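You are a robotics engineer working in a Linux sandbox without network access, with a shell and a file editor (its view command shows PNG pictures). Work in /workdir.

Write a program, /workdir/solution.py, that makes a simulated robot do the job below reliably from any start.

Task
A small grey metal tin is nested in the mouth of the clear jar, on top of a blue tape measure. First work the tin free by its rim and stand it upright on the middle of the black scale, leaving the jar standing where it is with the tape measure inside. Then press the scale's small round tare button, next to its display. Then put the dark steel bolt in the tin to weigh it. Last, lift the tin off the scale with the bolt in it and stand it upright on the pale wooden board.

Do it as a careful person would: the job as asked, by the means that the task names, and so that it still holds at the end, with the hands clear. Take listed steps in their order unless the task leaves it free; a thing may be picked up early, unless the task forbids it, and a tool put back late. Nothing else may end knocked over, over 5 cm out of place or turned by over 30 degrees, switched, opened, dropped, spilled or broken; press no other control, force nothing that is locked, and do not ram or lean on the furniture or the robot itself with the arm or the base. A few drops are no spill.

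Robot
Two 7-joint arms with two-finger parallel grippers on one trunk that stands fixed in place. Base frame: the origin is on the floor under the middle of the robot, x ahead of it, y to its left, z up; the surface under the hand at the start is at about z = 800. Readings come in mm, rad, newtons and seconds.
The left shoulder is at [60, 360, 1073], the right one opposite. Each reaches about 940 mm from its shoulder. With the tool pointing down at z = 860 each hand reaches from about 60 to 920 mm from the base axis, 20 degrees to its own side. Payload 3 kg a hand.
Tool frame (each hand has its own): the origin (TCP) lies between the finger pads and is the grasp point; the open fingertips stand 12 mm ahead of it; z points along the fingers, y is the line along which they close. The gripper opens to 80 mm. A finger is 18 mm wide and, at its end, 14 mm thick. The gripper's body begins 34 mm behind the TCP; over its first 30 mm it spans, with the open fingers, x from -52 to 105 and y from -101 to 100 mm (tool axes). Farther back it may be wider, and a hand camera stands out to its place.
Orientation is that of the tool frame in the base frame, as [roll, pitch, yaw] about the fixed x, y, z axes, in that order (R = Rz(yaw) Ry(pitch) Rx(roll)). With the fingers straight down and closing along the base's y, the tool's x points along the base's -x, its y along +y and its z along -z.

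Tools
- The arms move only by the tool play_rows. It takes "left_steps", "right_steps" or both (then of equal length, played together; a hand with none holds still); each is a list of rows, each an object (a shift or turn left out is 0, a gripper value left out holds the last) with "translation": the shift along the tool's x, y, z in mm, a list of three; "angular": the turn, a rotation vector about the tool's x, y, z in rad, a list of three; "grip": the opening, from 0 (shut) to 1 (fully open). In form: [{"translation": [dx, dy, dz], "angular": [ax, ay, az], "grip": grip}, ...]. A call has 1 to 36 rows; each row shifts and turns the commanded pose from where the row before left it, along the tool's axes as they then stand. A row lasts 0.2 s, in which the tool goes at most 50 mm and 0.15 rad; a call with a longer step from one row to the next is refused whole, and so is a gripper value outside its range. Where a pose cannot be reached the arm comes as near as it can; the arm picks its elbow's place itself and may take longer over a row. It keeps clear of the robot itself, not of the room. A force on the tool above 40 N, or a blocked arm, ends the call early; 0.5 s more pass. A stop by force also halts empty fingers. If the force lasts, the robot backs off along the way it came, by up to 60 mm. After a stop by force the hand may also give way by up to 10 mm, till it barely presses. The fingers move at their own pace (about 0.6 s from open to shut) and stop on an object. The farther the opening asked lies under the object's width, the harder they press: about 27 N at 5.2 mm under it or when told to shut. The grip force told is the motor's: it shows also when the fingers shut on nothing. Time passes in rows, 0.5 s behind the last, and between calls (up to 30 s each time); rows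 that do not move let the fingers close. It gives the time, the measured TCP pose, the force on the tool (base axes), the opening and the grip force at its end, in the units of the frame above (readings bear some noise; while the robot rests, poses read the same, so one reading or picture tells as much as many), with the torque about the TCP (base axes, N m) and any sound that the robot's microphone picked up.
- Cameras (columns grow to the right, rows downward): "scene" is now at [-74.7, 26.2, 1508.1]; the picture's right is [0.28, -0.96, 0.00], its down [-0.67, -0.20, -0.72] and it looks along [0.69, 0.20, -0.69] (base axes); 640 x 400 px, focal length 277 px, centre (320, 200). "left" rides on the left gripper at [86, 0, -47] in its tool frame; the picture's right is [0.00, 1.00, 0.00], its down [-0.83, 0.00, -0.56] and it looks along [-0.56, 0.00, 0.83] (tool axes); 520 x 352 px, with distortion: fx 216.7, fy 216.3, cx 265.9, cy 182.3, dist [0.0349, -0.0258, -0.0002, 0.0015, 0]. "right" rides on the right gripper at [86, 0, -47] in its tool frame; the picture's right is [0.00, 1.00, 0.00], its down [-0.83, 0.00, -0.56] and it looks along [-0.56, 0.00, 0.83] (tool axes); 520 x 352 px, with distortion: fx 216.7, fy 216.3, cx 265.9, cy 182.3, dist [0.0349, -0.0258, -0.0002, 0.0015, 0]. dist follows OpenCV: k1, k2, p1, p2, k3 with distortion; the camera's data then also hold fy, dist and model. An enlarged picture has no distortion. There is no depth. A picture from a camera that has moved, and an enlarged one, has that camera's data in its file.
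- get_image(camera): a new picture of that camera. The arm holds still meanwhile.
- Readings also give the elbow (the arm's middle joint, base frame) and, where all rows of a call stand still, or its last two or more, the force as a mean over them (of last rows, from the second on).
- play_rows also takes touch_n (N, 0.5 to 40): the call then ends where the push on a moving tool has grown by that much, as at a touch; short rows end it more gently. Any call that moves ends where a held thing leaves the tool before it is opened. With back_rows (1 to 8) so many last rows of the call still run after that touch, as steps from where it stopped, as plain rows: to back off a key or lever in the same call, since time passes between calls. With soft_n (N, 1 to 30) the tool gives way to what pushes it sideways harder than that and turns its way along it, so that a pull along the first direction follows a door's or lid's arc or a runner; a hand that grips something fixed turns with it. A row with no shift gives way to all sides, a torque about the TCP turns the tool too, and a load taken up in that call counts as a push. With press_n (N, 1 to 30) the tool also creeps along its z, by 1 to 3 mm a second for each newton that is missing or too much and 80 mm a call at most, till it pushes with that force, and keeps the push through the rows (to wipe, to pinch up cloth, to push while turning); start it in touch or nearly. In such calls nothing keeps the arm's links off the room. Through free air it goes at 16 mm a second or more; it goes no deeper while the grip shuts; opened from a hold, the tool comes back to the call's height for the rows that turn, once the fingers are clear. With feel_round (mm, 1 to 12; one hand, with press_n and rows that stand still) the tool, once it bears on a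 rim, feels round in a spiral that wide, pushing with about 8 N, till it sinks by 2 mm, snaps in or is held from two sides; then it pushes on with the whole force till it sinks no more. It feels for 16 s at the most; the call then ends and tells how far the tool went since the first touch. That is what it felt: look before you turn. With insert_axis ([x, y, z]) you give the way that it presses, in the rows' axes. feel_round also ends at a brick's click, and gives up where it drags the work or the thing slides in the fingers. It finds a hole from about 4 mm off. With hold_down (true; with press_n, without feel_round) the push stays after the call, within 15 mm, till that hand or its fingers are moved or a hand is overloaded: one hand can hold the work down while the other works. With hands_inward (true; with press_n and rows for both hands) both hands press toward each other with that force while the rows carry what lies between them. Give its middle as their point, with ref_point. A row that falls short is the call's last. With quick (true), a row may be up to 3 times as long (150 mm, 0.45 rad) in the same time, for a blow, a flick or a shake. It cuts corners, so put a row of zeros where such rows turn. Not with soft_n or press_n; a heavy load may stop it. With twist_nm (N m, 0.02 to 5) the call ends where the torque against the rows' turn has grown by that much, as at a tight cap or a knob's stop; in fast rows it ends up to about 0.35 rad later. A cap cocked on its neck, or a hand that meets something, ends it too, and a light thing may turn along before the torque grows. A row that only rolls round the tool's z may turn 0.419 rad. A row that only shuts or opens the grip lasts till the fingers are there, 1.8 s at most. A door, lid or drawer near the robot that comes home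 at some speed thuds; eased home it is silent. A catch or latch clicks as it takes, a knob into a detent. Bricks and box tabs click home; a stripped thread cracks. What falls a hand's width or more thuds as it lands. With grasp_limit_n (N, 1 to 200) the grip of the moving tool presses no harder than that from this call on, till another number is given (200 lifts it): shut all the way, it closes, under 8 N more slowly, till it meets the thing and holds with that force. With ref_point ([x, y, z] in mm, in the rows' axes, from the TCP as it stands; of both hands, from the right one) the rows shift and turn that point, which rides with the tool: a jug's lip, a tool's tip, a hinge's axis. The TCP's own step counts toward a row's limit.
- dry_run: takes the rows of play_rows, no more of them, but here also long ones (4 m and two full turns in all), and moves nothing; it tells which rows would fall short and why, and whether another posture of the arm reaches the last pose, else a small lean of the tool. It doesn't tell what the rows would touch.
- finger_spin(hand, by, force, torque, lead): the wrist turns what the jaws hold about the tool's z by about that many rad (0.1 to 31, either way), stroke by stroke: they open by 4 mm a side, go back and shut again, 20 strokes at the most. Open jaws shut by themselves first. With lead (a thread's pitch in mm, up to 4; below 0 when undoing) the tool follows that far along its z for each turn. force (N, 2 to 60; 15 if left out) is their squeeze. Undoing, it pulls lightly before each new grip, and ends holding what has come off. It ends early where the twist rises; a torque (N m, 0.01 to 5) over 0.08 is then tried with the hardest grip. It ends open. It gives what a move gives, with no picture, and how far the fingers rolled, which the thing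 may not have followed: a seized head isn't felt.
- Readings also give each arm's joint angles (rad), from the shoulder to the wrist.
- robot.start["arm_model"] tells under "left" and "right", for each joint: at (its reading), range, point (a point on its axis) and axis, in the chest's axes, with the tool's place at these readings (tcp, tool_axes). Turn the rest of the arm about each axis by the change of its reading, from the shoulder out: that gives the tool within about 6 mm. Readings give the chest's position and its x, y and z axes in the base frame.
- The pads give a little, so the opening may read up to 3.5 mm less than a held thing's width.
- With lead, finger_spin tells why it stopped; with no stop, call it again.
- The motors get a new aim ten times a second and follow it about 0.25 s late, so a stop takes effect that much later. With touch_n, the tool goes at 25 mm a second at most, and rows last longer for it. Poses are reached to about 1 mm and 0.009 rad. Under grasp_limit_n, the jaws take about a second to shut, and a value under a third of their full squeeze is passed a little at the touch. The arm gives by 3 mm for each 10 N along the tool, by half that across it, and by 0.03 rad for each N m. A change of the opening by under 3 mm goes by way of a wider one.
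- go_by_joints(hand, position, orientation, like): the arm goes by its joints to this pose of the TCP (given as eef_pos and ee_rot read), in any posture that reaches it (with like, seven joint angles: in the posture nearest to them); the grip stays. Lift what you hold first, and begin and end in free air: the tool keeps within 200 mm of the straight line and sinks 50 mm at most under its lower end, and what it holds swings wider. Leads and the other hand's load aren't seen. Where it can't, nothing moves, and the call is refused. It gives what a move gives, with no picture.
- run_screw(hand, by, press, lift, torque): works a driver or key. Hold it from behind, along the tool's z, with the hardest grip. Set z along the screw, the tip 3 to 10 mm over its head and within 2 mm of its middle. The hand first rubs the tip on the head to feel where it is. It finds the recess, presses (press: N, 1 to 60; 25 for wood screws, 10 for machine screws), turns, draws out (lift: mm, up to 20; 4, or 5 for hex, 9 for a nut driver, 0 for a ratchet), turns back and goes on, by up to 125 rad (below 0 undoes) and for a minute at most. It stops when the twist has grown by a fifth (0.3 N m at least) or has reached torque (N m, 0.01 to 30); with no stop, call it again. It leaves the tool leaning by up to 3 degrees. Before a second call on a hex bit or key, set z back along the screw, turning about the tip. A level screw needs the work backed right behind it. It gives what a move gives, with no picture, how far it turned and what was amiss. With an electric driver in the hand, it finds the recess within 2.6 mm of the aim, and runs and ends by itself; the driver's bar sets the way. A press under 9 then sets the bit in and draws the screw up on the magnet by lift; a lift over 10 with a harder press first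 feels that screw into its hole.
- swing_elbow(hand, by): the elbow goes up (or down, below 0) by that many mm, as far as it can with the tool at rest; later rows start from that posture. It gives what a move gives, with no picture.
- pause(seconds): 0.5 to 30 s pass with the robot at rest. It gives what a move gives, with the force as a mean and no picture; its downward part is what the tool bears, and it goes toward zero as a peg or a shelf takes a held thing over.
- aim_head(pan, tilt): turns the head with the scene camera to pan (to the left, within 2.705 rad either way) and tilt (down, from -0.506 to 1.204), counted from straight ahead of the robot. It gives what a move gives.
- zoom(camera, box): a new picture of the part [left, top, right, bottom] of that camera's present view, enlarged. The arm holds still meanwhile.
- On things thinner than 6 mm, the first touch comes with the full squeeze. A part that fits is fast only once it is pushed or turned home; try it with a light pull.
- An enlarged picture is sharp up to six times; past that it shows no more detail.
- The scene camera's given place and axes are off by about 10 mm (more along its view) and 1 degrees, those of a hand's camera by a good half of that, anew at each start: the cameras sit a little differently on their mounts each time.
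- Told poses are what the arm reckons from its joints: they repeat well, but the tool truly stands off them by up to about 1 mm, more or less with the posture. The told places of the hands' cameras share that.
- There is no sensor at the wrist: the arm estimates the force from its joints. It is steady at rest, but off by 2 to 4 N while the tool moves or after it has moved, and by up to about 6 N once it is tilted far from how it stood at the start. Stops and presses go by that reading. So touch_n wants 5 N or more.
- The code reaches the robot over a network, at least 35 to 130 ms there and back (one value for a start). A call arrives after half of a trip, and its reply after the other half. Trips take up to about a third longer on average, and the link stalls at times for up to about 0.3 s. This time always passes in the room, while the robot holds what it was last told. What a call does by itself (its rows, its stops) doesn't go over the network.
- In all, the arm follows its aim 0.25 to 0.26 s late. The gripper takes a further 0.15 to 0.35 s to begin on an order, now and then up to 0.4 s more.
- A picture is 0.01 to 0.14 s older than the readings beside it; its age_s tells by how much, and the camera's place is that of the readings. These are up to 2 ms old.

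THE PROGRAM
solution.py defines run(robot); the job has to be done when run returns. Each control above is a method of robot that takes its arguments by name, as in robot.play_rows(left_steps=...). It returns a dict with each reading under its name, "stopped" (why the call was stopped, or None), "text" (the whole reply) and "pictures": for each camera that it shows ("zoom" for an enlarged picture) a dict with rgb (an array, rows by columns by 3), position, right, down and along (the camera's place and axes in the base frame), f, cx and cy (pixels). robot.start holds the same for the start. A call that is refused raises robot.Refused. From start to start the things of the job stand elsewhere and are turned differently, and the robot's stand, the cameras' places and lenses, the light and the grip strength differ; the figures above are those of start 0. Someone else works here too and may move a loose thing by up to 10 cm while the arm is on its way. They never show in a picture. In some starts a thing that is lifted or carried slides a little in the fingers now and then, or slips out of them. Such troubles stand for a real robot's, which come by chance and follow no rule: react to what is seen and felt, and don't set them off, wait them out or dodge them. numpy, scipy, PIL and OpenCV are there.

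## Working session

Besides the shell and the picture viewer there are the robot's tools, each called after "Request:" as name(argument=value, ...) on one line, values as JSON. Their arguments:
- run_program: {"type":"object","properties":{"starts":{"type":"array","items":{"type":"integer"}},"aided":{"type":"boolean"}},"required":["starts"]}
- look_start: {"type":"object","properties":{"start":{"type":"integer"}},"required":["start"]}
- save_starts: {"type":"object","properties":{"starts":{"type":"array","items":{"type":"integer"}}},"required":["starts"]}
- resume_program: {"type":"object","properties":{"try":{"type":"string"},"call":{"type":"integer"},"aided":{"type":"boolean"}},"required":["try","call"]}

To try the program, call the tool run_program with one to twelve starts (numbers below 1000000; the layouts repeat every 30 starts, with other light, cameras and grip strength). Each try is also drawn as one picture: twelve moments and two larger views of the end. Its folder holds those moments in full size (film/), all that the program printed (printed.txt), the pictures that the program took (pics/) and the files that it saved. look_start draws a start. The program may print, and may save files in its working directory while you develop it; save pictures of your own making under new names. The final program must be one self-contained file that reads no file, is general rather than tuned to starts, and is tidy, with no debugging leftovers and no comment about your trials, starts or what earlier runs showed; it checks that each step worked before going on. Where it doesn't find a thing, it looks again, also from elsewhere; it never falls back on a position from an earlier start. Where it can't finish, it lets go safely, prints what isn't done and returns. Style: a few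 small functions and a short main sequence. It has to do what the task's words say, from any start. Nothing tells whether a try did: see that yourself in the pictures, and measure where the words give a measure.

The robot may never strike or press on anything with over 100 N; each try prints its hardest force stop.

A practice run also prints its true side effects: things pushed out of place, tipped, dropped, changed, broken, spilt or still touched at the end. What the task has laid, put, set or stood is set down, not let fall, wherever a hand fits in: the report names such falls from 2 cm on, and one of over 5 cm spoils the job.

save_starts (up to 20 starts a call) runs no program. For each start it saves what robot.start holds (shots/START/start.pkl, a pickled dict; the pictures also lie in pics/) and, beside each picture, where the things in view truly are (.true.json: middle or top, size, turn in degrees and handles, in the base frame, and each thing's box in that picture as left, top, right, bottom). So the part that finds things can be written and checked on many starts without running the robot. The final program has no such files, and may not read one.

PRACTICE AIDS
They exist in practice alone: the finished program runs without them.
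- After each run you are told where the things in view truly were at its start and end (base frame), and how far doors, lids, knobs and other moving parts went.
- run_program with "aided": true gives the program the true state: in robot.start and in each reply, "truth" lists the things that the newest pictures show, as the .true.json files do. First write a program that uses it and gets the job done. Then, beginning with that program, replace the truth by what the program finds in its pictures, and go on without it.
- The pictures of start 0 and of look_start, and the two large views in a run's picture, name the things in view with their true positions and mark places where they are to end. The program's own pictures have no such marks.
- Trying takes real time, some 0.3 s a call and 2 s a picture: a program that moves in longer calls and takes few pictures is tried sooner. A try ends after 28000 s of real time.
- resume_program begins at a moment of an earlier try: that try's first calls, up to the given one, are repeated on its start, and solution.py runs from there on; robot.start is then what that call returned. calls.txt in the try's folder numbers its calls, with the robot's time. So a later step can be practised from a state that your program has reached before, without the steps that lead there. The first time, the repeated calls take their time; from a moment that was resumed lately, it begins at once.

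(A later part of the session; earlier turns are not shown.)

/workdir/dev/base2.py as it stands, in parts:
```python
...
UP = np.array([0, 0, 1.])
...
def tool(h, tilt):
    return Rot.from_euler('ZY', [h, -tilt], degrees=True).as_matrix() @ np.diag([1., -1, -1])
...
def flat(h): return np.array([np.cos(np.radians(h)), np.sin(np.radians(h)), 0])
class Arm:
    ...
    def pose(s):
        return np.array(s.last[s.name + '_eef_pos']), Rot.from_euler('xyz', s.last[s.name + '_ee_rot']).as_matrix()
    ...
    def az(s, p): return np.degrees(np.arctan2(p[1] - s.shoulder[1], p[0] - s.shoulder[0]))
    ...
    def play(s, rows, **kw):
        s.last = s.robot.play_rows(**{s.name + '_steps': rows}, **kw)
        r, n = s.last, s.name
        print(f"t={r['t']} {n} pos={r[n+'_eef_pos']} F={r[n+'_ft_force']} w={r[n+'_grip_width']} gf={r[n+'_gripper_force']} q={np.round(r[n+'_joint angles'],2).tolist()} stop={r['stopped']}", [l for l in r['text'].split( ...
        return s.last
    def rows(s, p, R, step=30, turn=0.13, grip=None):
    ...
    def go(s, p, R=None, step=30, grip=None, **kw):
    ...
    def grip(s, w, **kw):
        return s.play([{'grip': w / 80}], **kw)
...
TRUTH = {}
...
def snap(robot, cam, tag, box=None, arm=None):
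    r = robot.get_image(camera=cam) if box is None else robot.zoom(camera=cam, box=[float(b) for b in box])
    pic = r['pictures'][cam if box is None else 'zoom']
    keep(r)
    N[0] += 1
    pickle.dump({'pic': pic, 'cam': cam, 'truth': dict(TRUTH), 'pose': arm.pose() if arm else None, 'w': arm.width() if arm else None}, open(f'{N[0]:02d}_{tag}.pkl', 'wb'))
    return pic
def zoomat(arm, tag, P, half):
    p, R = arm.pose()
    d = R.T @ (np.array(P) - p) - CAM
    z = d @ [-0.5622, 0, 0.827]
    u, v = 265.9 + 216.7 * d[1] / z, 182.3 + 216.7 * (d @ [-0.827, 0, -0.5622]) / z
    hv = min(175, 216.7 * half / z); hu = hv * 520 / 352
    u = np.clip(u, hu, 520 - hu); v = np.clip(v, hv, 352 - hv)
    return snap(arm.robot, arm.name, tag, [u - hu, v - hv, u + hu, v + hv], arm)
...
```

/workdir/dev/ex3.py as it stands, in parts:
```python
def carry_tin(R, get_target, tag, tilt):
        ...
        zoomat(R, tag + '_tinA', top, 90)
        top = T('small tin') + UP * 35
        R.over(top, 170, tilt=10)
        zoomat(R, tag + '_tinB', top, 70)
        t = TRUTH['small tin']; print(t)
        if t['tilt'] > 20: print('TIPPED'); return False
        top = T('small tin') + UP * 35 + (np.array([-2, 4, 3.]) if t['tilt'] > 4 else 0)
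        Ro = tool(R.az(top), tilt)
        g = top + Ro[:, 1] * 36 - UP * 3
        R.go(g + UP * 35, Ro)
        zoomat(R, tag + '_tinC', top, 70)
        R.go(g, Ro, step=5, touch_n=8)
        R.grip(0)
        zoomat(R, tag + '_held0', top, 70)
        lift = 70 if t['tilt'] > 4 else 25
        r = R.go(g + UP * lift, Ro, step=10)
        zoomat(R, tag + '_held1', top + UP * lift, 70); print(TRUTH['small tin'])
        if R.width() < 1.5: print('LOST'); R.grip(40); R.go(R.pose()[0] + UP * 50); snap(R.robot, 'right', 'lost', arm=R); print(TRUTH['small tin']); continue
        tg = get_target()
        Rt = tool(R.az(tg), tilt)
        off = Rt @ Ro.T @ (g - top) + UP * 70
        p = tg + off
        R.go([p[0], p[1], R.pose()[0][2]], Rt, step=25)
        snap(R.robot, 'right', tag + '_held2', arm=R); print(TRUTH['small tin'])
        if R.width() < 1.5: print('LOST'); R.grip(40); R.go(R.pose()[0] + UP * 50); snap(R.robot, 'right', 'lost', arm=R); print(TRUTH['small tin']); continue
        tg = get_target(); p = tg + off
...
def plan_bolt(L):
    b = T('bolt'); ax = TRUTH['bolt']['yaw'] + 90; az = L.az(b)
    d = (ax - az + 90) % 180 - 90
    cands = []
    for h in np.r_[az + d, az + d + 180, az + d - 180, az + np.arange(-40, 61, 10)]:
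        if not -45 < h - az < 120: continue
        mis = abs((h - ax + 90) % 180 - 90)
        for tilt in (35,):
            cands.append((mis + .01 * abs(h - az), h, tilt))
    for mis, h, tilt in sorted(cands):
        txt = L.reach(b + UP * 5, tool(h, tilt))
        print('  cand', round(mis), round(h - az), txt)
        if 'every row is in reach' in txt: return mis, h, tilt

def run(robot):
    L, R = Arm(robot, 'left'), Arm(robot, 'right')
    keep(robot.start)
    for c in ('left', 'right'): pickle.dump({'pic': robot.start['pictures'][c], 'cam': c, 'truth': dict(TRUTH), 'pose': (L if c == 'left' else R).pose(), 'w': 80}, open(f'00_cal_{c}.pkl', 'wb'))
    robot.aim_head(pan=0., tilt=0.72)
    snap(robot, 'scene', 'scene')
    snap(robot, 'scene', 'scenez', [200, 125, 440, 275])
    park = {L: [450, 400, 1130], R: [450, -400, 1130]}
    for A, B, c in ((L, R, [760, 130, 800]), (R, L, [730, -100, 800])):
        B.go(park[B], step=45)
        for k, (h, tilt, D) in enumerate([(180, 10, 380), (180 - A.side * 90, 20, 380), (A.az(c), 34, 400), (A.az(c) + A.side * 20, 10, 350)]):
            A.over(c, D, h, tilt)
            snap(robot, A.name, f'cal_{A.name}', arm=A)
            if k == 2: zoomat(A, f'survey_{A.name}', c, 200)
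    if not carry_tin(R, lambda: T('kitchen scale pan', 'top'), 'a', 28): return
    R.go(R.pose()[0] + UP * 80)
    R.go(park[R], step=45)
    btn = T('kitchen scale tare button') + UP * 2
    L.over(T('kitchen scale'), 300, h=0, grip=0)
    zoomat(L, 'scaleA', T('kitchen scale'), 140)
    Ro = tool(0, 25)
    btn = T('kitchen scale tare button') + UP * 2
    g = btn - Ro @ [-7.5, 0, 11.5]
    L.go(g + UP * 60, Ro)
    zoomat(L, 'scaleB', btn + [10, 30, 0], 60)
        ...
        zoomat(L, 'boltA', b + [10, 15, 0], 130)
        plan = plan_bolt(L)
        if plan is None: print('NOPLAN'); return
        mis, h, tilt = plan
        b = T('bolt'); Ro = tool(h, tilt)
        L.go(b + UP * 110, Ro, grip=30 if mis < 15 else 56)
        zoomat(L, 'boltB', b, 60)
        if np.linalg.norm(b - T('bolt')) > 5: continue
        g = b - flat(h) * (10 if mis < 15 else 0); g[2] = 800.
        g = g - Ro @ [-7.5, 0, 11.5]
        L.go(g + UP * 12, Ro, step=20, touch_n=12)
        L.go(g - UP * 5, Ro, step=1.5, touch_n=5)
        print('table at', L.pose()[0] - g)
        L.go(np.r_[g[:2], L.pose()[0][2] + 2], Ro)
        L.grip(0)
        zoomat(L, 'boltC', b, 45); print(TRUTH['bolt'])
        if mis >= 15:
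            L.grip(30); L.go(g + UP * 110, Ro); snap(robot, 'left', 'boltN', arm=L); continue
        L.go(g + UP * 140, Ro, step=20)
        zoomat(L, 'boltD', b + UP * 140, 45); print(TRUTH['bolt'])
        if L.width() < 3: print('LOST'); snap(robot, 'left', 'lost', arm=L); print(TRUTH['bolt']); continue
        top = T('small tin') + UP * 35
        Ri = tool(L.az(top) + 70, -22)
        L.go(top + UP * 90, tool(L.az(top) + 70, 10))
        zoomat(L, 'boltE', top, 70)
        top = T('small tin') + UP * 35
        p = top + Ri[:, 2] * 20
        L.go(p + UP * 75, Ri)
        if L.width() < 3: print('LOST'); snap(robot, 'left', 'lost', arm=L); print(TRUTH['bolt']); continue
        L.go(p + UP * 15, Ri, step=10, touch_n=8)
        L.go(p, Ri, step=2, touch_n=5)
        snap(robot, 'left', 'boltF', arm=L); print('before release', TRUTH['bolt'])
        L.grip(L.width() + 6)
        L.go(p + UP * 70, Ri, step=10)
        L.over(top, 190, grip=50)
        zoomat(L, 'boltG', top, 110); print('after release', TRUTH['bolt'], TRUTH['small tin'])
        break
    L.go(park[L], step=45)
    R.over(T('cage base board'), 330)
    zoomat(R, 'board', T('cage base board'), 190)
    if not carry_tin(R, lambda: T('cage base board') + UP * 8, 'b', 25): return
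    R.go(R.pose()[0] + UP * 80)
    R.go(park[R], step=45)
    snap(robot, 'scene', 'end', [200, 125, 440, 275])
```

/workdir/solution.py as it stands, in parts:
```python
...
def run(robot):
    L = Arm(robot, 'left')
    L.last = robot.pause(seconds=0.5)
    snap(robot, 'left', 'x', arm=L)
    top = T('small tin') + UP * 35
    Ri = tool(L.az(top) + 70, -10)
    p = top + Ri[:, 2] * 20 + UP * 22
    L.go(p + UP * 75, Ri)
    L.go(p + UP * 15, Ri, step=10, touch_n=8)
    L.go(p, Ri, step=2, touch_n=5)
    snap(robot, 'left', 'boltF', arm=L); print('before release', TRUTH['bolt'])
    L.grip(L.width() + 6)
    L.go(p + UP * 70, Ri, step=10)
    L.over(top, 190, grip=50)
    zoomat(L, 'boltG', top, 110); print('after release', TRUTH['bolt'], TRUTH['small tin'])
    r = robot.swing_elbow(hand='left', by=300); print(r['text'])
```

```bash
cd /workdir; python3 - <<'E'
s=open('dev/ex3.py').read()
s=s.replace("g = top + Ro[:, 1] * 36 - UP * 3","g = top + Ro[:, 1] * 36 - UP * (6 if t['tilt'] > 4 else 13)")
s=s.replace("B.go(park[B], step=45)","B.go(park[B], tool(180 - B.side * 90, 0), step=45)")
s=s.replace("R.go(park[R], step=45)","R.go(park[R], tool(270, 0), step=45)").replace("L.go(park[L], step=45)","L.go(park[L], tool(90, 0), step=45)")
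s=s.replace("park = {L: [450, 400, 1130], R: [450, -400, 1130]}","park = {L: [480, 420, 1120], R: [480, -420, 1120]}")
s=s.replace("az + np.arange(-40, 61, 10)","az + np.arange(-20, 61, 10)").replace("if not -45 < h - az < 120","if not -27 < h - az < 65")
s=s.replace("Ri = tool(L.az(top) + 70, -22)","Ri = tool(L.az(top) + 70, -10)")
s=s.replace("g = b - flat(h) * (10 if mis < 15 else 0)","headfar = flat(TRUTH['bolt']['yaw'] + 90) @ flat(h) > 0; print('headfar', headfar)\n        g = b - flat(h) * ((13 if headfar else 7) if mis < 15 else 0)")
s=s.replace("[(180, 10, 380), (180 - A.side * 90, 20, 380), (A.az(c), 34, 400), (A.az(c) + A.side * 20, 10, 350)]","[(180, 10, 380), (180 - A.side * 90, 20, 380), (A.az(c), 34, 400)]")
s=s.replace("    snap(robot, 'scene', 'scene')\n","")
s=s.replace("        zoomat(R, tag + '_held0', top, 70)\n","")
s=s.replace("        zoomat(L, 'boltC', b, 45); print(TRUTH['bolt'])\n","")
s=s.replace("snap(robot, 'left', 'boltF', arm=L); print('before release', TRUTH['bolt'])","pass")
s=s.replace("R.grip(40); R.go(R.pose()[0] + UP * 50); snap(R.robot, 'right', 'lost', arm=R)","R.grip(40); R.go(R.pose()[0] + UP * 120); snap(R.robot, 'right', 'lost', arm=R)")
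open('dev/ex3.py','w').write(s)
s=open('dev/base2.py').read()
s=s.replace("""stop={r['stopped']}", [l for l in r['text'].split('\\n') if not l.startswith(('left', 'right', 'chest', 'head', 't:'))])""","""stop={(r['stopped'] or '')[:110]}", [l for l in r['text'].split('\\n') if not l.startswith(('left_', 'right_', 'chest', 'head', 't:', 'stopped', 'left joints', 'right joints'))])""")
open('dev/base2.py','w').write(s)
E
cat dev/base2.py dev/ex3.py > solution.py
```

```text
(no output)
```

Request:
run_program(starts=[1,2,3,4,5,6,7,8,9,10,11,12], aided=true)

```text
start 1: the program ran to its end; ended at 151 s after 101 calls; force stops 0; side effects: none; picture: runs/009_start1/film.png
truly, at the start (base frame, mm): small tin middle [809.0, -76.0, 906.0], turned -90.0 degrees; kitchen scale pan top [668.0, 210.0, 818.0], turned -90.0 degrees; kitchen scale tare button middle [564.0, 155.0, 819.0], slid to -0.0 (shut 0.0, open 2.0); bolt middle [799.0, 116.0, 806.0], turned -12.0 degrees; cage base board middle [588.0, -114.0, 807.0], turned 91.0 degrees; bottle cap middle [889.0, -281.0, 995.0], turned -70.0 degrees; water bottle middle [889.0, -281.0, 899.0], turned -70.0 degrees; kitchen scale middle [650.0, 210.0, 809.0], turned -90.0 degrees; brush jar middle [810.0, -80.0, 860.0], turned -90.0 degrees; tape measure middle [810.0, -80.0, 837.0], turned -90.0 degrees; wire frame middle [917.0, -280.0, 812.0], turned -92.0 degrees; wire frame middle [913.0, -281.0, 808.0], turned -92.0 degrees; wire frame middle [923.0, -272.0, 814.0], turned -84.0 degrees; wire frame middle [921.0, -278.0, 810.0], turned -84.0 degrees; wire frame middle [918.0, -282.0, 805.0], turned -91.0 degrees; wire frame middle [913.0, -277.0, 801.0], turned -91.0 degrees
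truly, at the end (base frame, mm): small tin middle [590.0, -115.0, 850.0], turned -92.0 degrees; kitchen scale pan top [668.0, 210.0, 818.0], turned -90.0 degrees; kitchen scale tare button middle [564.0, 155.0, 819.0], slid to -0.0 (shut 0.0, open 2.0); bolt middle [583.0, -118.0, 825.0], turned -49.0 degrees; cage base board middle [588.0, -114.0, 807.0], turned 91.0 degrees; kitchen scale middle [650.0, 210.0, 809.0], turned -90.0 degrees; bottle cap middle [889.0, -281.0, 995.0], turned -70.0 degrees
truly, parts that move: kitchen scale tare button slides from 0 (shut) to 2 (open) mm: -0 at the start, -0 to 1.5 on the way, -0 at the end; long-nose pliers handle turns from 0 (shut) to 30 (open) degrees: 0 at the start, 0 to 0 on the way, 0 at the end
2] stop= []
t=129.4 right pos=[668.6, 207.9, 982.4] F=[-1.0, 0.5, -2.1] w=39.5 gf=0.1 q=[0.69, 1.07, 0.15, 0.67, -0.13, 1.23, -3.11] stop= []
{'name': 'small tin', 'centre': [674.0, 212.0, 853.0], 'size': [74.0, 74.0, 70.0], 'yaw': -72.0, 'tilt': 0, 'foot_top_z': [818.0, 888.0]}
t=130.8 right pos=[699.6, 186.1, 911.2] F=[-1.3, 0.2, 0.5] w=39.5 gf=0.0 q=[0.62, 0.94, 0.12, 1.19, -0.12, 0.58, -3.13] stop= []
t=133.0 right pos=[698.3, 185.7, 874.5] F=[-1.8, 0.6, 0.6] w=39.5 gf=0.0 q=[0.62, 1.0, 0.13, 1.18, -0.13, 0.54, -3.14] stop= []
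t=134.2 right pos=[698.3, 185.7, 874.8] F=[-1.8, 0.9, 0.9] w=4.9 gf=24.5 q=[0.62, 1.0, 0.13, 1.18, -0.13, 0.54, -3.13] stop= []
t=135.5 right pos=[698.3, 185.7, 900.0] F=[-1.3, -0.5, -1.5] w=4.9 gf=25.0 q=[0.62, 0.96, 0.13, 1.2, -0.14, 0.56, -3.13] stop= []
MOVED bolt [669.0, 207.0, 828.0] [670.0, 205.0, 852.0] -31.0 -31.0
{'name': 'small tin', 'centre': [676.0, 211.0, 878.0], 'size': [74.0, 74.0, 70.0], 'yaw': -74.0, 'tilt': 1, 'foot_top_z': [842.0, 913.0]}
t=138.9 right pos=[601.9, -146.6, 901.4] F=[-1.2, 1.2, -1.8] w=4.9 gf=25.2 q=[0.21, 0.28, 0.16, 2.39, -0.05, 0.05, -3.18] stop= []
MOVED bolt [670.0, 205.0, 852.0] [581.0, -119.0, 854.0] -31.0 -49.0
{'name': 'small tin', 'centre': [588.0, -115.0, 879.0], 'size': [74.0, 74.0, 70.0], 'yaw': -92.0, 'tilt': 0, 'foot_top_z': [844.0, 914.0]}
t=139.7 right pos=[602.6, -146.4, 887.3] F=[-0.4, 0.8, -2.7] w=4.9 gf=24.6 q=[0.24, 0.32, 0.12, 2.38, -0.08, 0.0, -3.16] stop= []
t=142.3 right pos=[603.7, -146.0, 872.3] F=[-0.7, 0.9, -0.4] w=4.9 gf=24.5 q=[0.23, 0.36, 0.12, 2.37, -0.09, -0.02, -3.15] stop=stopped in row 10 (right hand): the force on the tool changed by as much as was asked; the commanded pose now  []
   ERR [0.5 0.6 4.3] [0.2 0.1 0.1]
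t=143.5 right pos=[603.6, -146.0, 872.2] F=[-0.6, 0.9, -0.5] w=23.9 gf=0.2 q=[0.23, 0.36, 0.12, 2.37, -0.09, -0.02, -3.15] stop= []
t=144.8 right pos=[603.7, -146.3, 921.7] F=[-1.4, 0.2, -0.1] w=23.9 gf=0.0 q=[0.2, 0.23, 0.16, 2.38, -0.08, 0.1, -3.14] stop= []
MOVED bolt [581.0, -119.0, 854.0] [583.0, -118.0, 825.0] -49.0 -49.0
SET {'name': 'small tin', 'centre': [590.0, -115.0, 850.0], 'size': [74.0, 74.0, 70.0], 'yaw': -92.0, 'tilt': 0, 'foot_top_z': [815.0, 885.0]} [ 588. -114.  815.]
t=146.0 right pos=[603.7, -146.2, 1001.9] F=[1.0, -0.4, -1.7] w=23.9 gf=0.2 q=[0.14, 0.06, 0.23, 2.36, 0.02, 0.3, -3.22] stop= []
t=150.5 right pos=[480.8, -420.7, 1119.4] F=[-0.6, 0.3, 0.4] w=23.9 gf=0.0 q=[-0.18, -0.41, 0.03, 2.37, 0.02, 1.18, -1.73] stop= []

start 2: the program ran to its end; ended at 156 s after 117 calls; force stops 0; side effects: none; picture: runs/009_start2/film.png
truly, at the start (base frame, mm): small tin middle [759.0, -76.0, 906.0], turned -90.0 degrees; kitchen scale pan top [618.0, 210.0, 818.0], turned -90.0 degrees; kitchen scale tare button middle [514.0, 155.0, 819.0], slid to -0.0 (shut 0.0, open 2.0); bolt middle [823.0, 165.0, 806.0], turned 87.0 degrees; cage base board middle [581.0, -190.0, 807.0], turned -75.0 degrees; bottle cap middle [839.0, -281.0, 995.0], turned -70.0 degrees; kitchen scale middle [600.0, 210.0, 809.0], turned -90.0 degrees; brush jar middle [760.0, -80.0, 860.0], turned -90.0 degrees; water bottle middle [839.0, -281.0, 899.0], turned -70.0 degrees
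truly, at the end (base frame, mm): small tin middle [584.0, -190.0, 850.0], turned -85.0 degrees; kitchen scale pan top [618.0, 210.0, 818.0], turned -90.0 degrees; kitchen scale tare button middle [514.0, 155.0, 819.0], slid to -0.0 (shut 0.0, open 2.0); bolt middle [823.0, 165.0, 806.0], turned 87.0 degrees; cage base board middle [581.0, -190.0, 807.0], turned -75.0 degrees; kitchen scale middle [600.0, 210.0, 809.0], turned -90.0 degrees; bottle cap middle [839.0, -281.0, 995.0], turned -70.0 degrees
truly, parts that move: kitchen scale tare button slides from 0 (shut) to 2 (open) mm: -0 at the start, -0 to 1.6 on the way, -0 at the end; long-nose pliers handle turns from 0 (shut) to 30 (open) degrees: 0 at the start, 0 to 0 on the way, 0 at the end; row of wire tips turns from 0 (shut) to 120 (open) degrees: -0 at the start, -0 to -0 on the way, -0 at the end; row of wire ends turns from 0 (shut) to 100 (open) degrees: -0 at the start, -0 to -0 on the way, -0 at the end; row of wire tips turns from 0 (shut) to 120 (open) degrees: -0 at the start, -0 to -0 on the way, -0 at the end; row of wire tips turns from 0 (shut) to 120 (open) degrees: -0 at the start, -0 to -0 on the way, -0 at the end; row of wire ends turns from 0 (shut) to 100 (open) degrees: -0 at the start, -0 to -0 on the way, -0 at the end; row of wire tips turns from 0 (shut) to 120 (open) degrees: -0 at the start, -0 to -0 on the way, -0 at the end
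 stop= ['hardest press of base, trunk or arm so far: 46 N', 'stops so far: 4']
t=139.8 right pos=[650.5, 187.4, 875.1] F=[-1.2, 1.4, 0.5] w=4.6 gf=41.5 q=[0.66, 0.87, 0.11, 1.42, -0.12, 0.42, -3.13] stop= ['hardest press of base, trunk or arm so far: 46 N', 'stops so far: 4']
t=141.1 right pos=[650.1, 187.1, 899.8] F=[-1.2, 1.3, 0.6] w=4.6 gf=42.0 q=[0.65, 0.83, 0.12, 1.43, -0.12, 0.46, -3.13] stop= ['hardest press of base, trunk or arm so far: 46 N', 'stops so far: 4']
{'name': 'small tin', 'centre': [627.0, 212.0, 878.0], 'size': [74.0, 74.0, 70.0], 'yaw': -69.0, 'tilt': 0, 'foot_top_z': [843.0, 913.0]}
t=145.2 right pos=[593.4, -224.4, 898.6] F=[-1.3, 0.4, 0.8] w=1.6 gf=42.0 q=[0.05, 0.22, 0.2, 2.5, 0.02, -0.01, -3.26] stop= ['hardest press of base, trunk or arm so far: 46 N', 'stops so far: 4']
{'name': 'small tin', 'centre': [586.0, -191.0, 850.0], 'size': [74.0, 74.0, 70.0], 'yaw': -84.0, 'tilt': 0, 'foot_top_z': [815.0, 885.0]}
t=146.1 right pos=[593.6, -224.2, 897.2] F=[-1.2, -3.2, 21.0] w=1.6 gf=42.0 q=[0.12, 0.22, 0.12, 2.5, -0.01, -0.02, -3.21] stop= ['hardest press of base, trunk or arm so far: 46 N', 'stops so far: 4']
   ERR [ 1.4  0.  10.2] [-0.2 -0.5 -0.4]
t=147.6 right pos=[593.5, -223.7, 895.0] F=[-1.0, -0.8, 3.2] w=1.6 gf=42.0 q=[0.11, 0.23, 0.13, 2.5, -0.01, -0.02, -3.21] stop=stopped in row 5 (right hand): the force on the tool changed by as much as was asked; the commanded pose now l ['hardest press of base, trunk or arm so far: 46 N', 'stops so far: 4']
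   ERR [ 1.3  0.5 27. ] [-0.1 -0.3 -0.4]
t=148.8 right pos=[592.3, -223.8, 895.1] F=[-1.1, -0.9, 0.7] w=23.6 gf=0.0 q=[0.1, 0.22, 0.14, 2.5, -0.01, -0.01, -3.21] stop= ['hardest press of base, trunk or arm so far: 46 N', 'stops so far: 4']
t=150.2 right pos=[592.3, -224.0, 944.3] F=[-0.4, 0.6, -0.6] w=23.6 gf=0.0 q=[0.02, 0.1, 0.24, 2.5, 0.06, 0.12, -3.27] stop= ['hardest press of base, trunk or arm so far: 46 N', 'stops so far: 4']
SET {'name': 'small tin', 'centre': [584.0, -190.0, 850.0], 'size': [74.0, 74.0, 70.0], 'yaw': -85.0, 'tilt': 0, 'foot_top_z': [815.0, 885.0]} [ 581. -190.  815.]
t=151.5 right pos=[591.6, -224.3, 1025.3] F=[0.5, 1.3, 0.0] w=23.6 gf=0.0 q=[0.01, -0.09, 0.25, 2.46, 0.13, 0.33, -3.32] stop= ['hardest press of base, trunk or arm so far: 46 N', 'stops so far: 4']
t=155.6 right pos=[480.6, -420.2, 1119.5] F=[-0.5, 0.9, 0.0] w=23.6 gf=0.0 q=[-0.39, -0.42, 0.22, 2.37, 0.1, 1.18, -1.79] stop= ['hardest press of base, trunk or arm so far: 46 N', 'stops so far: 4']

start 3: the program ran to its end; ended at 150 s after 101 calls; force stops 0; side effects: none; picture: runs/009_start3/film.png
truly, at the start (base frame, mm): small tin middle [809.0, -126.0, 906.0], turned -90.0 degrees; kitchen scale pan top [668.0, 160.0, 818.0], turned -90.0 degrees; kitchen scale tare button middle [564.0, 105.0, 819.0], slid to -0.0 (shut 0.0, open 2.0); bolt middle [844.0, 73.0, 806.0], turned -152.0 degrees; cage base board middle [662.0, -90.0, 807.0], turned 97.0 degrees; kitchen scale middle [650.0, 160.0, 809.0], turned -90.0 degrees; bottle cap middle [889.0, -331.0, 995.0], turned -70.0 degrees; brush jar middle [810.0, -130.0, 860.0], turned -90.0 degrees; tape measure middle [810.0, -130.0, 837.0], turned -90.0 degrees
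truly, at the end (base frame, mm): small tin middle [666.0, -90.0, 850.0], turned -85.0 degrees; kitchen scale pan top [668.0, 160.0, 818.0], turned -90.0 degrees; kitchen scale tare button middle [564.0, 105.0, 819.0], slid to -0.0 (shut 0.0, open 2.0); bolt middle [661.0, -95.0, 825.0], turned -55.0 degrees; cage base board middle [662.0, -90.0, 807.0], turned 97.0 degrees; bottle cap middle [889.0, -331.0, 995.0], turned -70.0 degrees; kitchen scale middle [650.0, 160.0, 809.0], turned -90.0 degrees
truly, parts that move: kitchen scale tare button slides from 0 (shut) to 2 (open) mm: -0 at the start, -0 to 1.5 on the way, -0 at the end; long-nose pliers handle turns from 0 (shut) to 30 (open) degrees: 0 at the start, 0 to 0 on the way, 0 at the end; row of wire tips turns from 0 (shut) to 120 (open) degrees: -0 at the start, -0 to -0 on the way, -0 at the end; row of wire tips turns from 0 (shut) to 120 (open) degrees: -0 at the start, -0 to -0 on the way, -0 at the end; row of wire tips turns from 0 (shut) to 120 (open) degrees: -0 at the start, -0 to -0 on the way, -0 at the end; row of wire tips turns from 0 (shut) to 120 (open) degrees: -0 at the start, -0 to -0 on the way, -0 at the end; row of wire ends turns from 0 (shut) to 100 (open) degrees: -0 at the start, -0 to -0 on the way, -0 at the end; row of wire ends turns from 0 (shut) to 100 (open) degrees: -0 at the start, -0 to -0 on the way, -0 at the end
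 0.86, 0.18, 1.44, -0.23, 0.41, -3.06] stop= ['hardest press of base, trunk or arm so far: 34 N']
t=134.3 right pos=[693.2, 131.2, 875.9] F=[1.4, -0.8, 1.6] w=4.4 gf=31.9 q=[0.52, 0.86, 0.18, 1.44, -0.23, 0.41, -3.05] stop= ['hardest press of base, trunk or arm so far: 34 N']
t=135.5 right pos=[692.8, 132.1, 899.1] F=[-0.9, 0.3, -0.1] w=4.4 gf=32.4 q=[0.5, 0.83, 0.2, 1.44, -0.22, 0.46, -3.07] stop= ['hardest press of base, trunk or arm so far: 34 N']
MOVED bolt [666.0, 154.0, 828.0] [668.0, 153.0, 851.0] -39.0 -39.0
{'name': 'small tin', 'centre': [671.0, 160.0, 876.0], 'size': [74.0, 74.0, 70.0], 'yaw': -69.0, 'tilt': 1, 'foot_top_z': [840.0, 912.0]}
t=138.3 right pos=[675.6, -121.8, 898.8] F=[-1.0, -0.2, -0.3] w=4.4 gf=32.1 q=[0.21, 0.45, 0.15, 2.1, -0.14, 0.15, -3.1] stop= ['hardest press of base, trunk or arm so far: 34 N']
MOVED bolt [668.0, 153.0, 851.0] [658.0, -95.0, 851.0] -39.0 -56.0
{'name': 'small tin', 'centre': [663.0, -89.0, 876.0], 'size': [74.0, 74.0, 70.0], 'yaw': -85.0, 'tilt': 1, 'foot_top_z': [840.0, 912.0]}
t=139.2 right pos=[677.7, -123.5, 886.9] F=[0.9, 0.5, 0.9] w=4.4 gf=31.9 q=[0.21, 0.48, 0.14, 2.1, -0.15, 0.13, -3.1] stop= ['hardest press of base, trunk or arm so far: 34 N']
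t=141.7 right pos=[676.4, -122.9, 873.5] F=[0.1, 0.8, 1.8] w=4.4 gf=31.2 q=[0.22, 0.51, 0.13, 2.09, -0.16, 0.11, -3.08] stop=stopped in row 10 (right hand): the force on the tool changed by as much as was asked; the commanded pose now  ['hardest press of base, trunk or arm so far: 34 N']
   ERR [-0.3 -0.1  5.5] [ 0.   0.1 -0.1]
t=142.8 right pos=[676.3, -122.8, 873.5] F=[0.8, 0.9, 0.7] w=24.1 gf=0.2 q=[0.22, 0.51, 0.13, 2.09, -0.16, 0.11, -3.08] stop= ['hardest press of base, trunk or arm so far: 34 N']
t=144.2 right pos=[676.5, -123.2, 923.8] F=[0.7, 0.4, -0.4] w=24.1 gf=0.1 q=[0.18, 0.4, 0.17, 2.1, -0.16, 0.21, -3.09] stop= ['hardest press of base, trunk or arm so far: 34 N']
MOVED bolt [658.0, -95.0, 851.0] [661.0, -95.0, 825.0] -56.0 -55.0
SET {'name': 'small tin', 'centre': [666.0, -90.0, 850.0], 'size': [74.0, 74.0, 70.0], 'yaw': -85.0, 'tilt': 0, 'foot_top_z': [815.0, 885.0]} [662. -90. 815.]
t=145.5 right pos=[676.9, -122.7, 1003.6] F=[1.2, -0.2, -0.8] w=24.1 gf=0.1 q=[0.12, 0.26, 0.25, 2.08, -0.1, 0.38, -3.13] stop= ['hardest press of base, trunk or arm so far: 34 N']
t=149.8 right pos=[479.9, -421.0, 1118.9] F=[0.1, -0.2, -0.4] w=24.1 gf=0.1 q=[-0.08, -0.41, -0.06, 2.37, -0.02, 1.18, -1.7] stop= ['hardest press of base, trunk or arm so far: 34 N']

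start 4: the program ran to its end; ended at 149 s after 101 calls; force stops 0; side effects: none; picture: runs/009_start4/film.png
truly, at the start (base frame, mm): small tin middle [809.0, -126.0, 906.0], turned -90.0 degrees; kitchen scale pan top [668.0, 160.0, 818.0], turned -90.0 degrees; kitchen scale tare button middle [564.0, 105.0, 819.0], slid to -0.0 (shut 0.0, open 2.0); bolt middle [808.0, 192.0, 806.0], turned -25.0 degrees; cage base board middle [585.0, -132.0, 807.0], turned -93.0 degrees; bottle cap middle [889.0, -331.0, 995.0], turned -70.0 degrees; kitchen scale middle [650.0, 160.0, 809.0], turned -90.0 degrees; brush jar middle [810.0, -130.0, 860.0], turned -90.0 degrees
truly, at the end (base frame, mm): small tin middle [588.0, -133.0, 850.0], turned -89.0 degrees; kitchen scale pan top [668.0, 160.0, 818.0], turned -90.0 degrees; kitchen scale tare button middle [564.0, 105.0, 819.0], slid to -0.0 (shut 0.0, open 2.0); bolt middle [590.0, -130.0, 825.0], turned -75.0 degrees; cage base board middle [585.0, -132.0, 807.0], turned -93.0 degrees; bottle cap middle [889.0, -331.0, 995.0], turned -70.0 degrees; kitchen scale middle [650.0, 160.0, 809.0], turned -90.0 degrees
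truly, parts that move: kitchen scale tare button slides from 0 (shut) to 2 (open) mm: -0 at the start, -0 to 1.6 on the way, -0 at the end; long-nose pliers handle turns from 0 (shut) to 30 (open) degrees: 0 at the start, 0 to 0 on the way, 0 at the end; row of wire tips turns from 0 (shut) to 120 (open) degrees: -0 at the start, -0 to -0 on the way, -0 at the end; row of wire ends turns from 0 (shut) to 100 (open) degrees: -0 at the start, -0 to -0 on the way, -0 at the end; row of wire tips turns from 0 (shut) to 120 (open) degrees: -0 at the start, -0 to -0 on the way, -0 at the end; row of wire tips turns from 0 (shut) to 120 (open) degrees: -0 at the start, -0 to -0 on the way, -0 at the end; row of wire ends turns from 0 (shut) to 100 (open) degrees: 0 at the start, 0 to 0 on the way, 0 at the end; row of wire ends turns from 0 (shut) to 100 (open) degrees: -0 at the start, -0 to -0 on the way, -0 at the end
8.4 right pos=[663.1, 152.0, 981.5] F=[-1.3, -1.6, -0.9] w=39.6 gf=0.1 q=[0.61, 0.79, 0.14, 1.17, -0.12, 1.01, -3.08] stop= []
{'name': 'small tin', 'centre': [668.0, 157.0, 853.0], 'size': [74.0, 74.0, 70.0], 'yaw': -68.0, 'tilt': 0, 'foot_top_z': [818.0, 888.0]}
t=129.7 right pos=[691.1, 129.4, 910.0] F=[1.3, 0.6, -0.8] w=39.6 gf=0.0 q=[0.54, 0.79, 0.15, 1.47, -0.15, 0.46, -3.11] stop= []
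t=131.9 right pos=[692.1, 130.5, 875.4] F=[0.3, -0.8, -0.1] w=39.6 gf=0.0 q=[0.56, 0.85, 0.12, 1.45, -0.13, 0.41, -3.12] stop= []
t=133.1 right pos=[692.1, 130.6, 875.4] F=[0.7, -0.9, -0.5] w=4.8 gf=23.5 q=[0.56, 0.85, 0.11, 1.44, -0.13, 0.42, -3.12] stop= []
t=134.2 right pos=[690.8, 128.9, 899.5] F=[0.4, 0.0, -1.9] w=4.8 gf=23.1 q=[0.55, 0.8, 0.13, 1.47, -0.13, 0.44, -3.12] stop= []
MOVED bolt [667.0, 149.0, 828.0] [671.0, 160.0, 852.0] -38.0 -57.0
{'name': 'small tin', 'centre': [670.0, 156.0, 877.0], 'size': [74.0, 74.0, 70.0], 'yaw': -72.0, 'tilt': 0, 'foot_top_z': [842.0, 912.0]}
t=137.4 right pos=[600.0, -164.9, 898.8] F=[-0.1, -0.7, -2.8] w=4.8 gf=23.3 q=[0.18, 0.27, 0.15, 2.42, -0.03, 0.01, -3.21] stop= []
MOVED bolt [671.0, 160.0, 852.0] [591.0, -130.0, 851.0] -57.0 -74.0
{'name': 'small tin', 'centre': [588.0, -133.0, 876.0], 'size': [74.0, 74.0, 70.0], 'yaw': -89.0, 'tilt': 1, 'foot_top_z': [841.0, 912.0]}
t=138.2 right pos=[599.5, -165.1, 886.8] F=[-0.3, -0.1, -1.3] w=4.8 gf=22.8 q=[0.21, 0.3, 0.13, 2.42, -0.04, -0.0, -3.19] stop= []
t=141.1 right pos=[599.7, -165.5, 872.3] F=[1.3, -0.7, -1.0] w=4.8 gf=23.0 q=[0.21, 0.34, 0.12, 2.41, -0.05, -0.04, -3.18] stop=stopped in row 10 (right hand): the force on the tool changed by as much as was asked; the commanded pose now  []
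   ERR [ 0.4 -0.5  4.3] [ 0.2  0.  -0.2]
t=142.2 right pos=[599.2, -165.1, 872.2] F=[0.9, -0.3, -1.3] w=23.8 gf=0.1 q=[0.22, 0.34, 0.12, 2.41, -0.05, -0.04, -3.18] stop= []
t=143.6 right pos=[599.5, -164.9, 921.8] F=[-0.3, -2.0, -2.1] w=23.8 gf=0.0 q=[0.18, 0.21, 0.16, 2.42, -0.05, 0.08, -3.17] stop= []
MOVED bolt [591.0, -130.0, 851.0] [590.0, -130.0, 825.0] -74.0 -75.0
SET {'name': 'small tin', 'centre': [588.0, -133.0, 850.0], 'size': [74.0, 74.0, 70.0], 'yaw': -89.0, 'tilt': 0, 'foot_top_z': [815.0, 885.0]} [ 585. -132.  815.]
t=144.7 right pos=[600.1, -164.8, 1001.7] F=[0.8, -1.6, -2.0] w=23.8 gf=0.0 q=[0.12, 0.03, 0.23, 2.39, 0.04, 0.29, -3.24] stop= []
t=149.1 right pos=[481.1, -421.1, 1119.3] F=[-0.3, -0.2, 0.0] w=23.8 gf=0.0 q=[-0.21, -0.41, 0.05, 2.37, 0.03, 1.18, -1.74] stop= []

start 5: the program ran to its end; ended at 161 s after 117 calls; force stops 0; side effects: none; picture: runs/009_start5/film.png
truly, at the start (base frame, mm): small tin middle [809.0, -126.0, 906.0], turned -90.0 degrees; kitchen scale pan top [668.0, 160.0, 818.0], turned -90.0 degrees; kitchen scale tare button middle [564.0, 105.0, 819.0], slid to -0.0 (shut 0.0, open 2.0); bolt middle [890.0, 100.0, 806.0], turned -92.0 degrees; cage base board middle [624.0, -284.0, 807.0], turned 179.0 degrees; kitchen scale middle [650.0, 160.0, 809.0], turned -90.0 degrees
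truly, at the end (base frame, mm): small tin middle [627.0, -286.0, 850.0], turned -104.0 degrees; kitchen scale pan top [668.0, 160.0, 818.0], turned -90.0 degrees; kitchen scale tare button middle [564.0, 105.0, 819.0], slid to -0.0 (shut 0.0, open 2.0); bolt middle [890.0, 100.0, 806.0], turned -92.0 degrees; cage base board middle [624.0, -284.0, 807.0], turned 179.0 degrees; bottle cap middle [889.0, -331.0, 995.0], turned -70.0 degrees; kitchen scale middle [650.0, 160.0, 809.0], turned -90.0 degrees
truly, parts that move: kitchen scale tare button slides from 0 (shut) to 2 (open) mm: -0 at the start, -0 to 1.5 on the way, -0 at the end; long-nose pliers handle turns from 0 (shut) to 30 (open) degrees: 0 at the start, 0 to 0 on the way, 0 at the end; row of wire tips turns from 0 (shut) to 120 (open) degrees: -0 at the start, -0 to -0 on the way, -0 at the end; row of wire ends turns from 0 (shut) to 100 (open) degrees: -0 at the start, -0 to -0 on the way, -0 at the end; row of wire tips turns from 0 (shut) to 120 (open) degrees: -0 at the start, -0 to -0 on the way, -0 at the end; row of wire tips turns from 0 (shut) to 120 (open) degrees: -0 at the start, -0 to -0 on the way, -0 at the end; row of wire ends turns from 0 (shut) to 100 (open) degrees: 0 at the start, 0 to 0 on the way, 0 at the end; row of wire ends turns from 0 (shut) to 100 (open) degrees: -0 at the start, -0 to -0 on the way, -0 at the end
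st press of base, trunk or arm so far: 50 N', 'stops so far: 8']
t=143.8 right pos=[701.3, 129.2, 874.9] F=[-0.6, -0.3, -1.9] w=4.3 gf=39.9 q=[0.56, 0.87, 0.1, 1.41, -0.12, 0.43, -3.12] stop= ['hardest press of base, trunk or arm so far: 50 N', 'stops so far: 8']
t=144.9 right pos=[701.4, 129.0, 899.2] F=[0.4, -0.9, -1.0] w=4.3 gf=39.5 q=[0.56, 0.83, 0.12, 1.42, -0.12, 0.47, -3.13] stop= ['hardest press of base, trunk or arm so far: 50 N', 'stops so far: 8']
{'name': 'small tin', 'centre': [681.0, 155.0, 877.0], 'size': [74.0, 74.0, 70.0], 'yaw': -72.0, 'tilt': 1, 'foot_top_z': [842.0, 913.0]}
t=149.4 right pos=[627.3, -318.7, 897.9] F=[0.6, -1.6, -0.8] w=4.3 gf=40.0 q=[-0.04, 0.26, 0.12, 2.44, 0.06, 0.01, -3.27] stop= ['hardest press of base, trunk or arm so far: 50 N', 'stops so far: 8']
   ERR [-1.5  1.  -1.3] [ 0.1 -0.2  0.1]
{'name': 'small tin', 'centre': [625.0, -286.0, 876.0], 'size': [74.0, 74.0, 70.0], 'yaw': -104.0, 'tilt': 1, 'foot_top_z': [840.0, 911.0]}
t=150.2 right pos=[629.2, -320.6, 887.1] F=[0.5, -1.0, -1.6] w=4.3 gf=39.8 q=[-0.04, 0.29, 0.11, 2.43, 0.06, -0.01, -3.27] stop= ['hardest press of base, trunk or arm so far: 50 N', 'stops so far: 8']
t=153.2 right pos=[629.5, -319.6, 872.2] F=[-0.1, -0.6, -0.5] w=4.3 gf=40.4 q=[-0.04, 0.33, 0.11, 2.42, 0.04, -0.04, -3.26] stop=stopped in row 10 (right hand): the force on the tool changed by as much as was asked; the commanded pose now  ['hardest press of base, trunk or arm so far: 50 N', 'stops so far: 8']
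   ERR [0.7 0.1 4.2] [ 0.2 -0.1 -0.2]
t=154.3 right pos=[629.5, -319.5, 872.2] F=[0.2, -0.6, -1.6] w=24.6 gf=0.0 q=[-0.04, 0.33, 0.11, 2.42, 0.04, -0.04, -3.26] stop= ['hardest press of base, trunk or arm so far: 50 N', 'stops so far: 8']
t=155.7 right pos=[629.0, -319.7, 921.7] F=[-1.1, -1.5, -1.7] w=24.6 gf=0.1 q=[-0.04, 0.2, 0.11, 2.43, 0.02, 0.09, -3.24] stop= ['hardest press of base, trunk or arm so far: 50 N', 'stops so far: 8']
SET {'name': 'small tin', 'centre': [627.0, -286.0, 850.0], 'size': [74.0, 74.0, 70.0], 'yaw': -104.0, 'tilt': 0, 'foot_top_z': [815.0, 885.0]} [ 624. -284.  815.]
t=156.9 right pos=[628.4, -319.3, 1001.4] F=[-2.0, -1.4, -1.4] w=24.6 gf=0.1 q=[-0.06, 0.02, 0.14, 2.4, 0.06, 0.29, -3.26] stop= ['hardest press of base, trunk or arm so far: 50 N', 'stops so far: 8']
t=160.9 right pos=[480.9, -420.6, 1120.2] F=[0.2, -0.4, 0.3] w=24.6 gf=0.1 q=[-0.25, -0.41, 0.09, 2.37, 0.04, 1.18, -1.76] stop= ['hardest press of base, trunk or arm so far: 50 N', 'stops so far: 8']

start 6: the program ran to its end; ended at 150 s after 101 calls; force stops 0; side effects: none; picture: runs/009_start6/film.png
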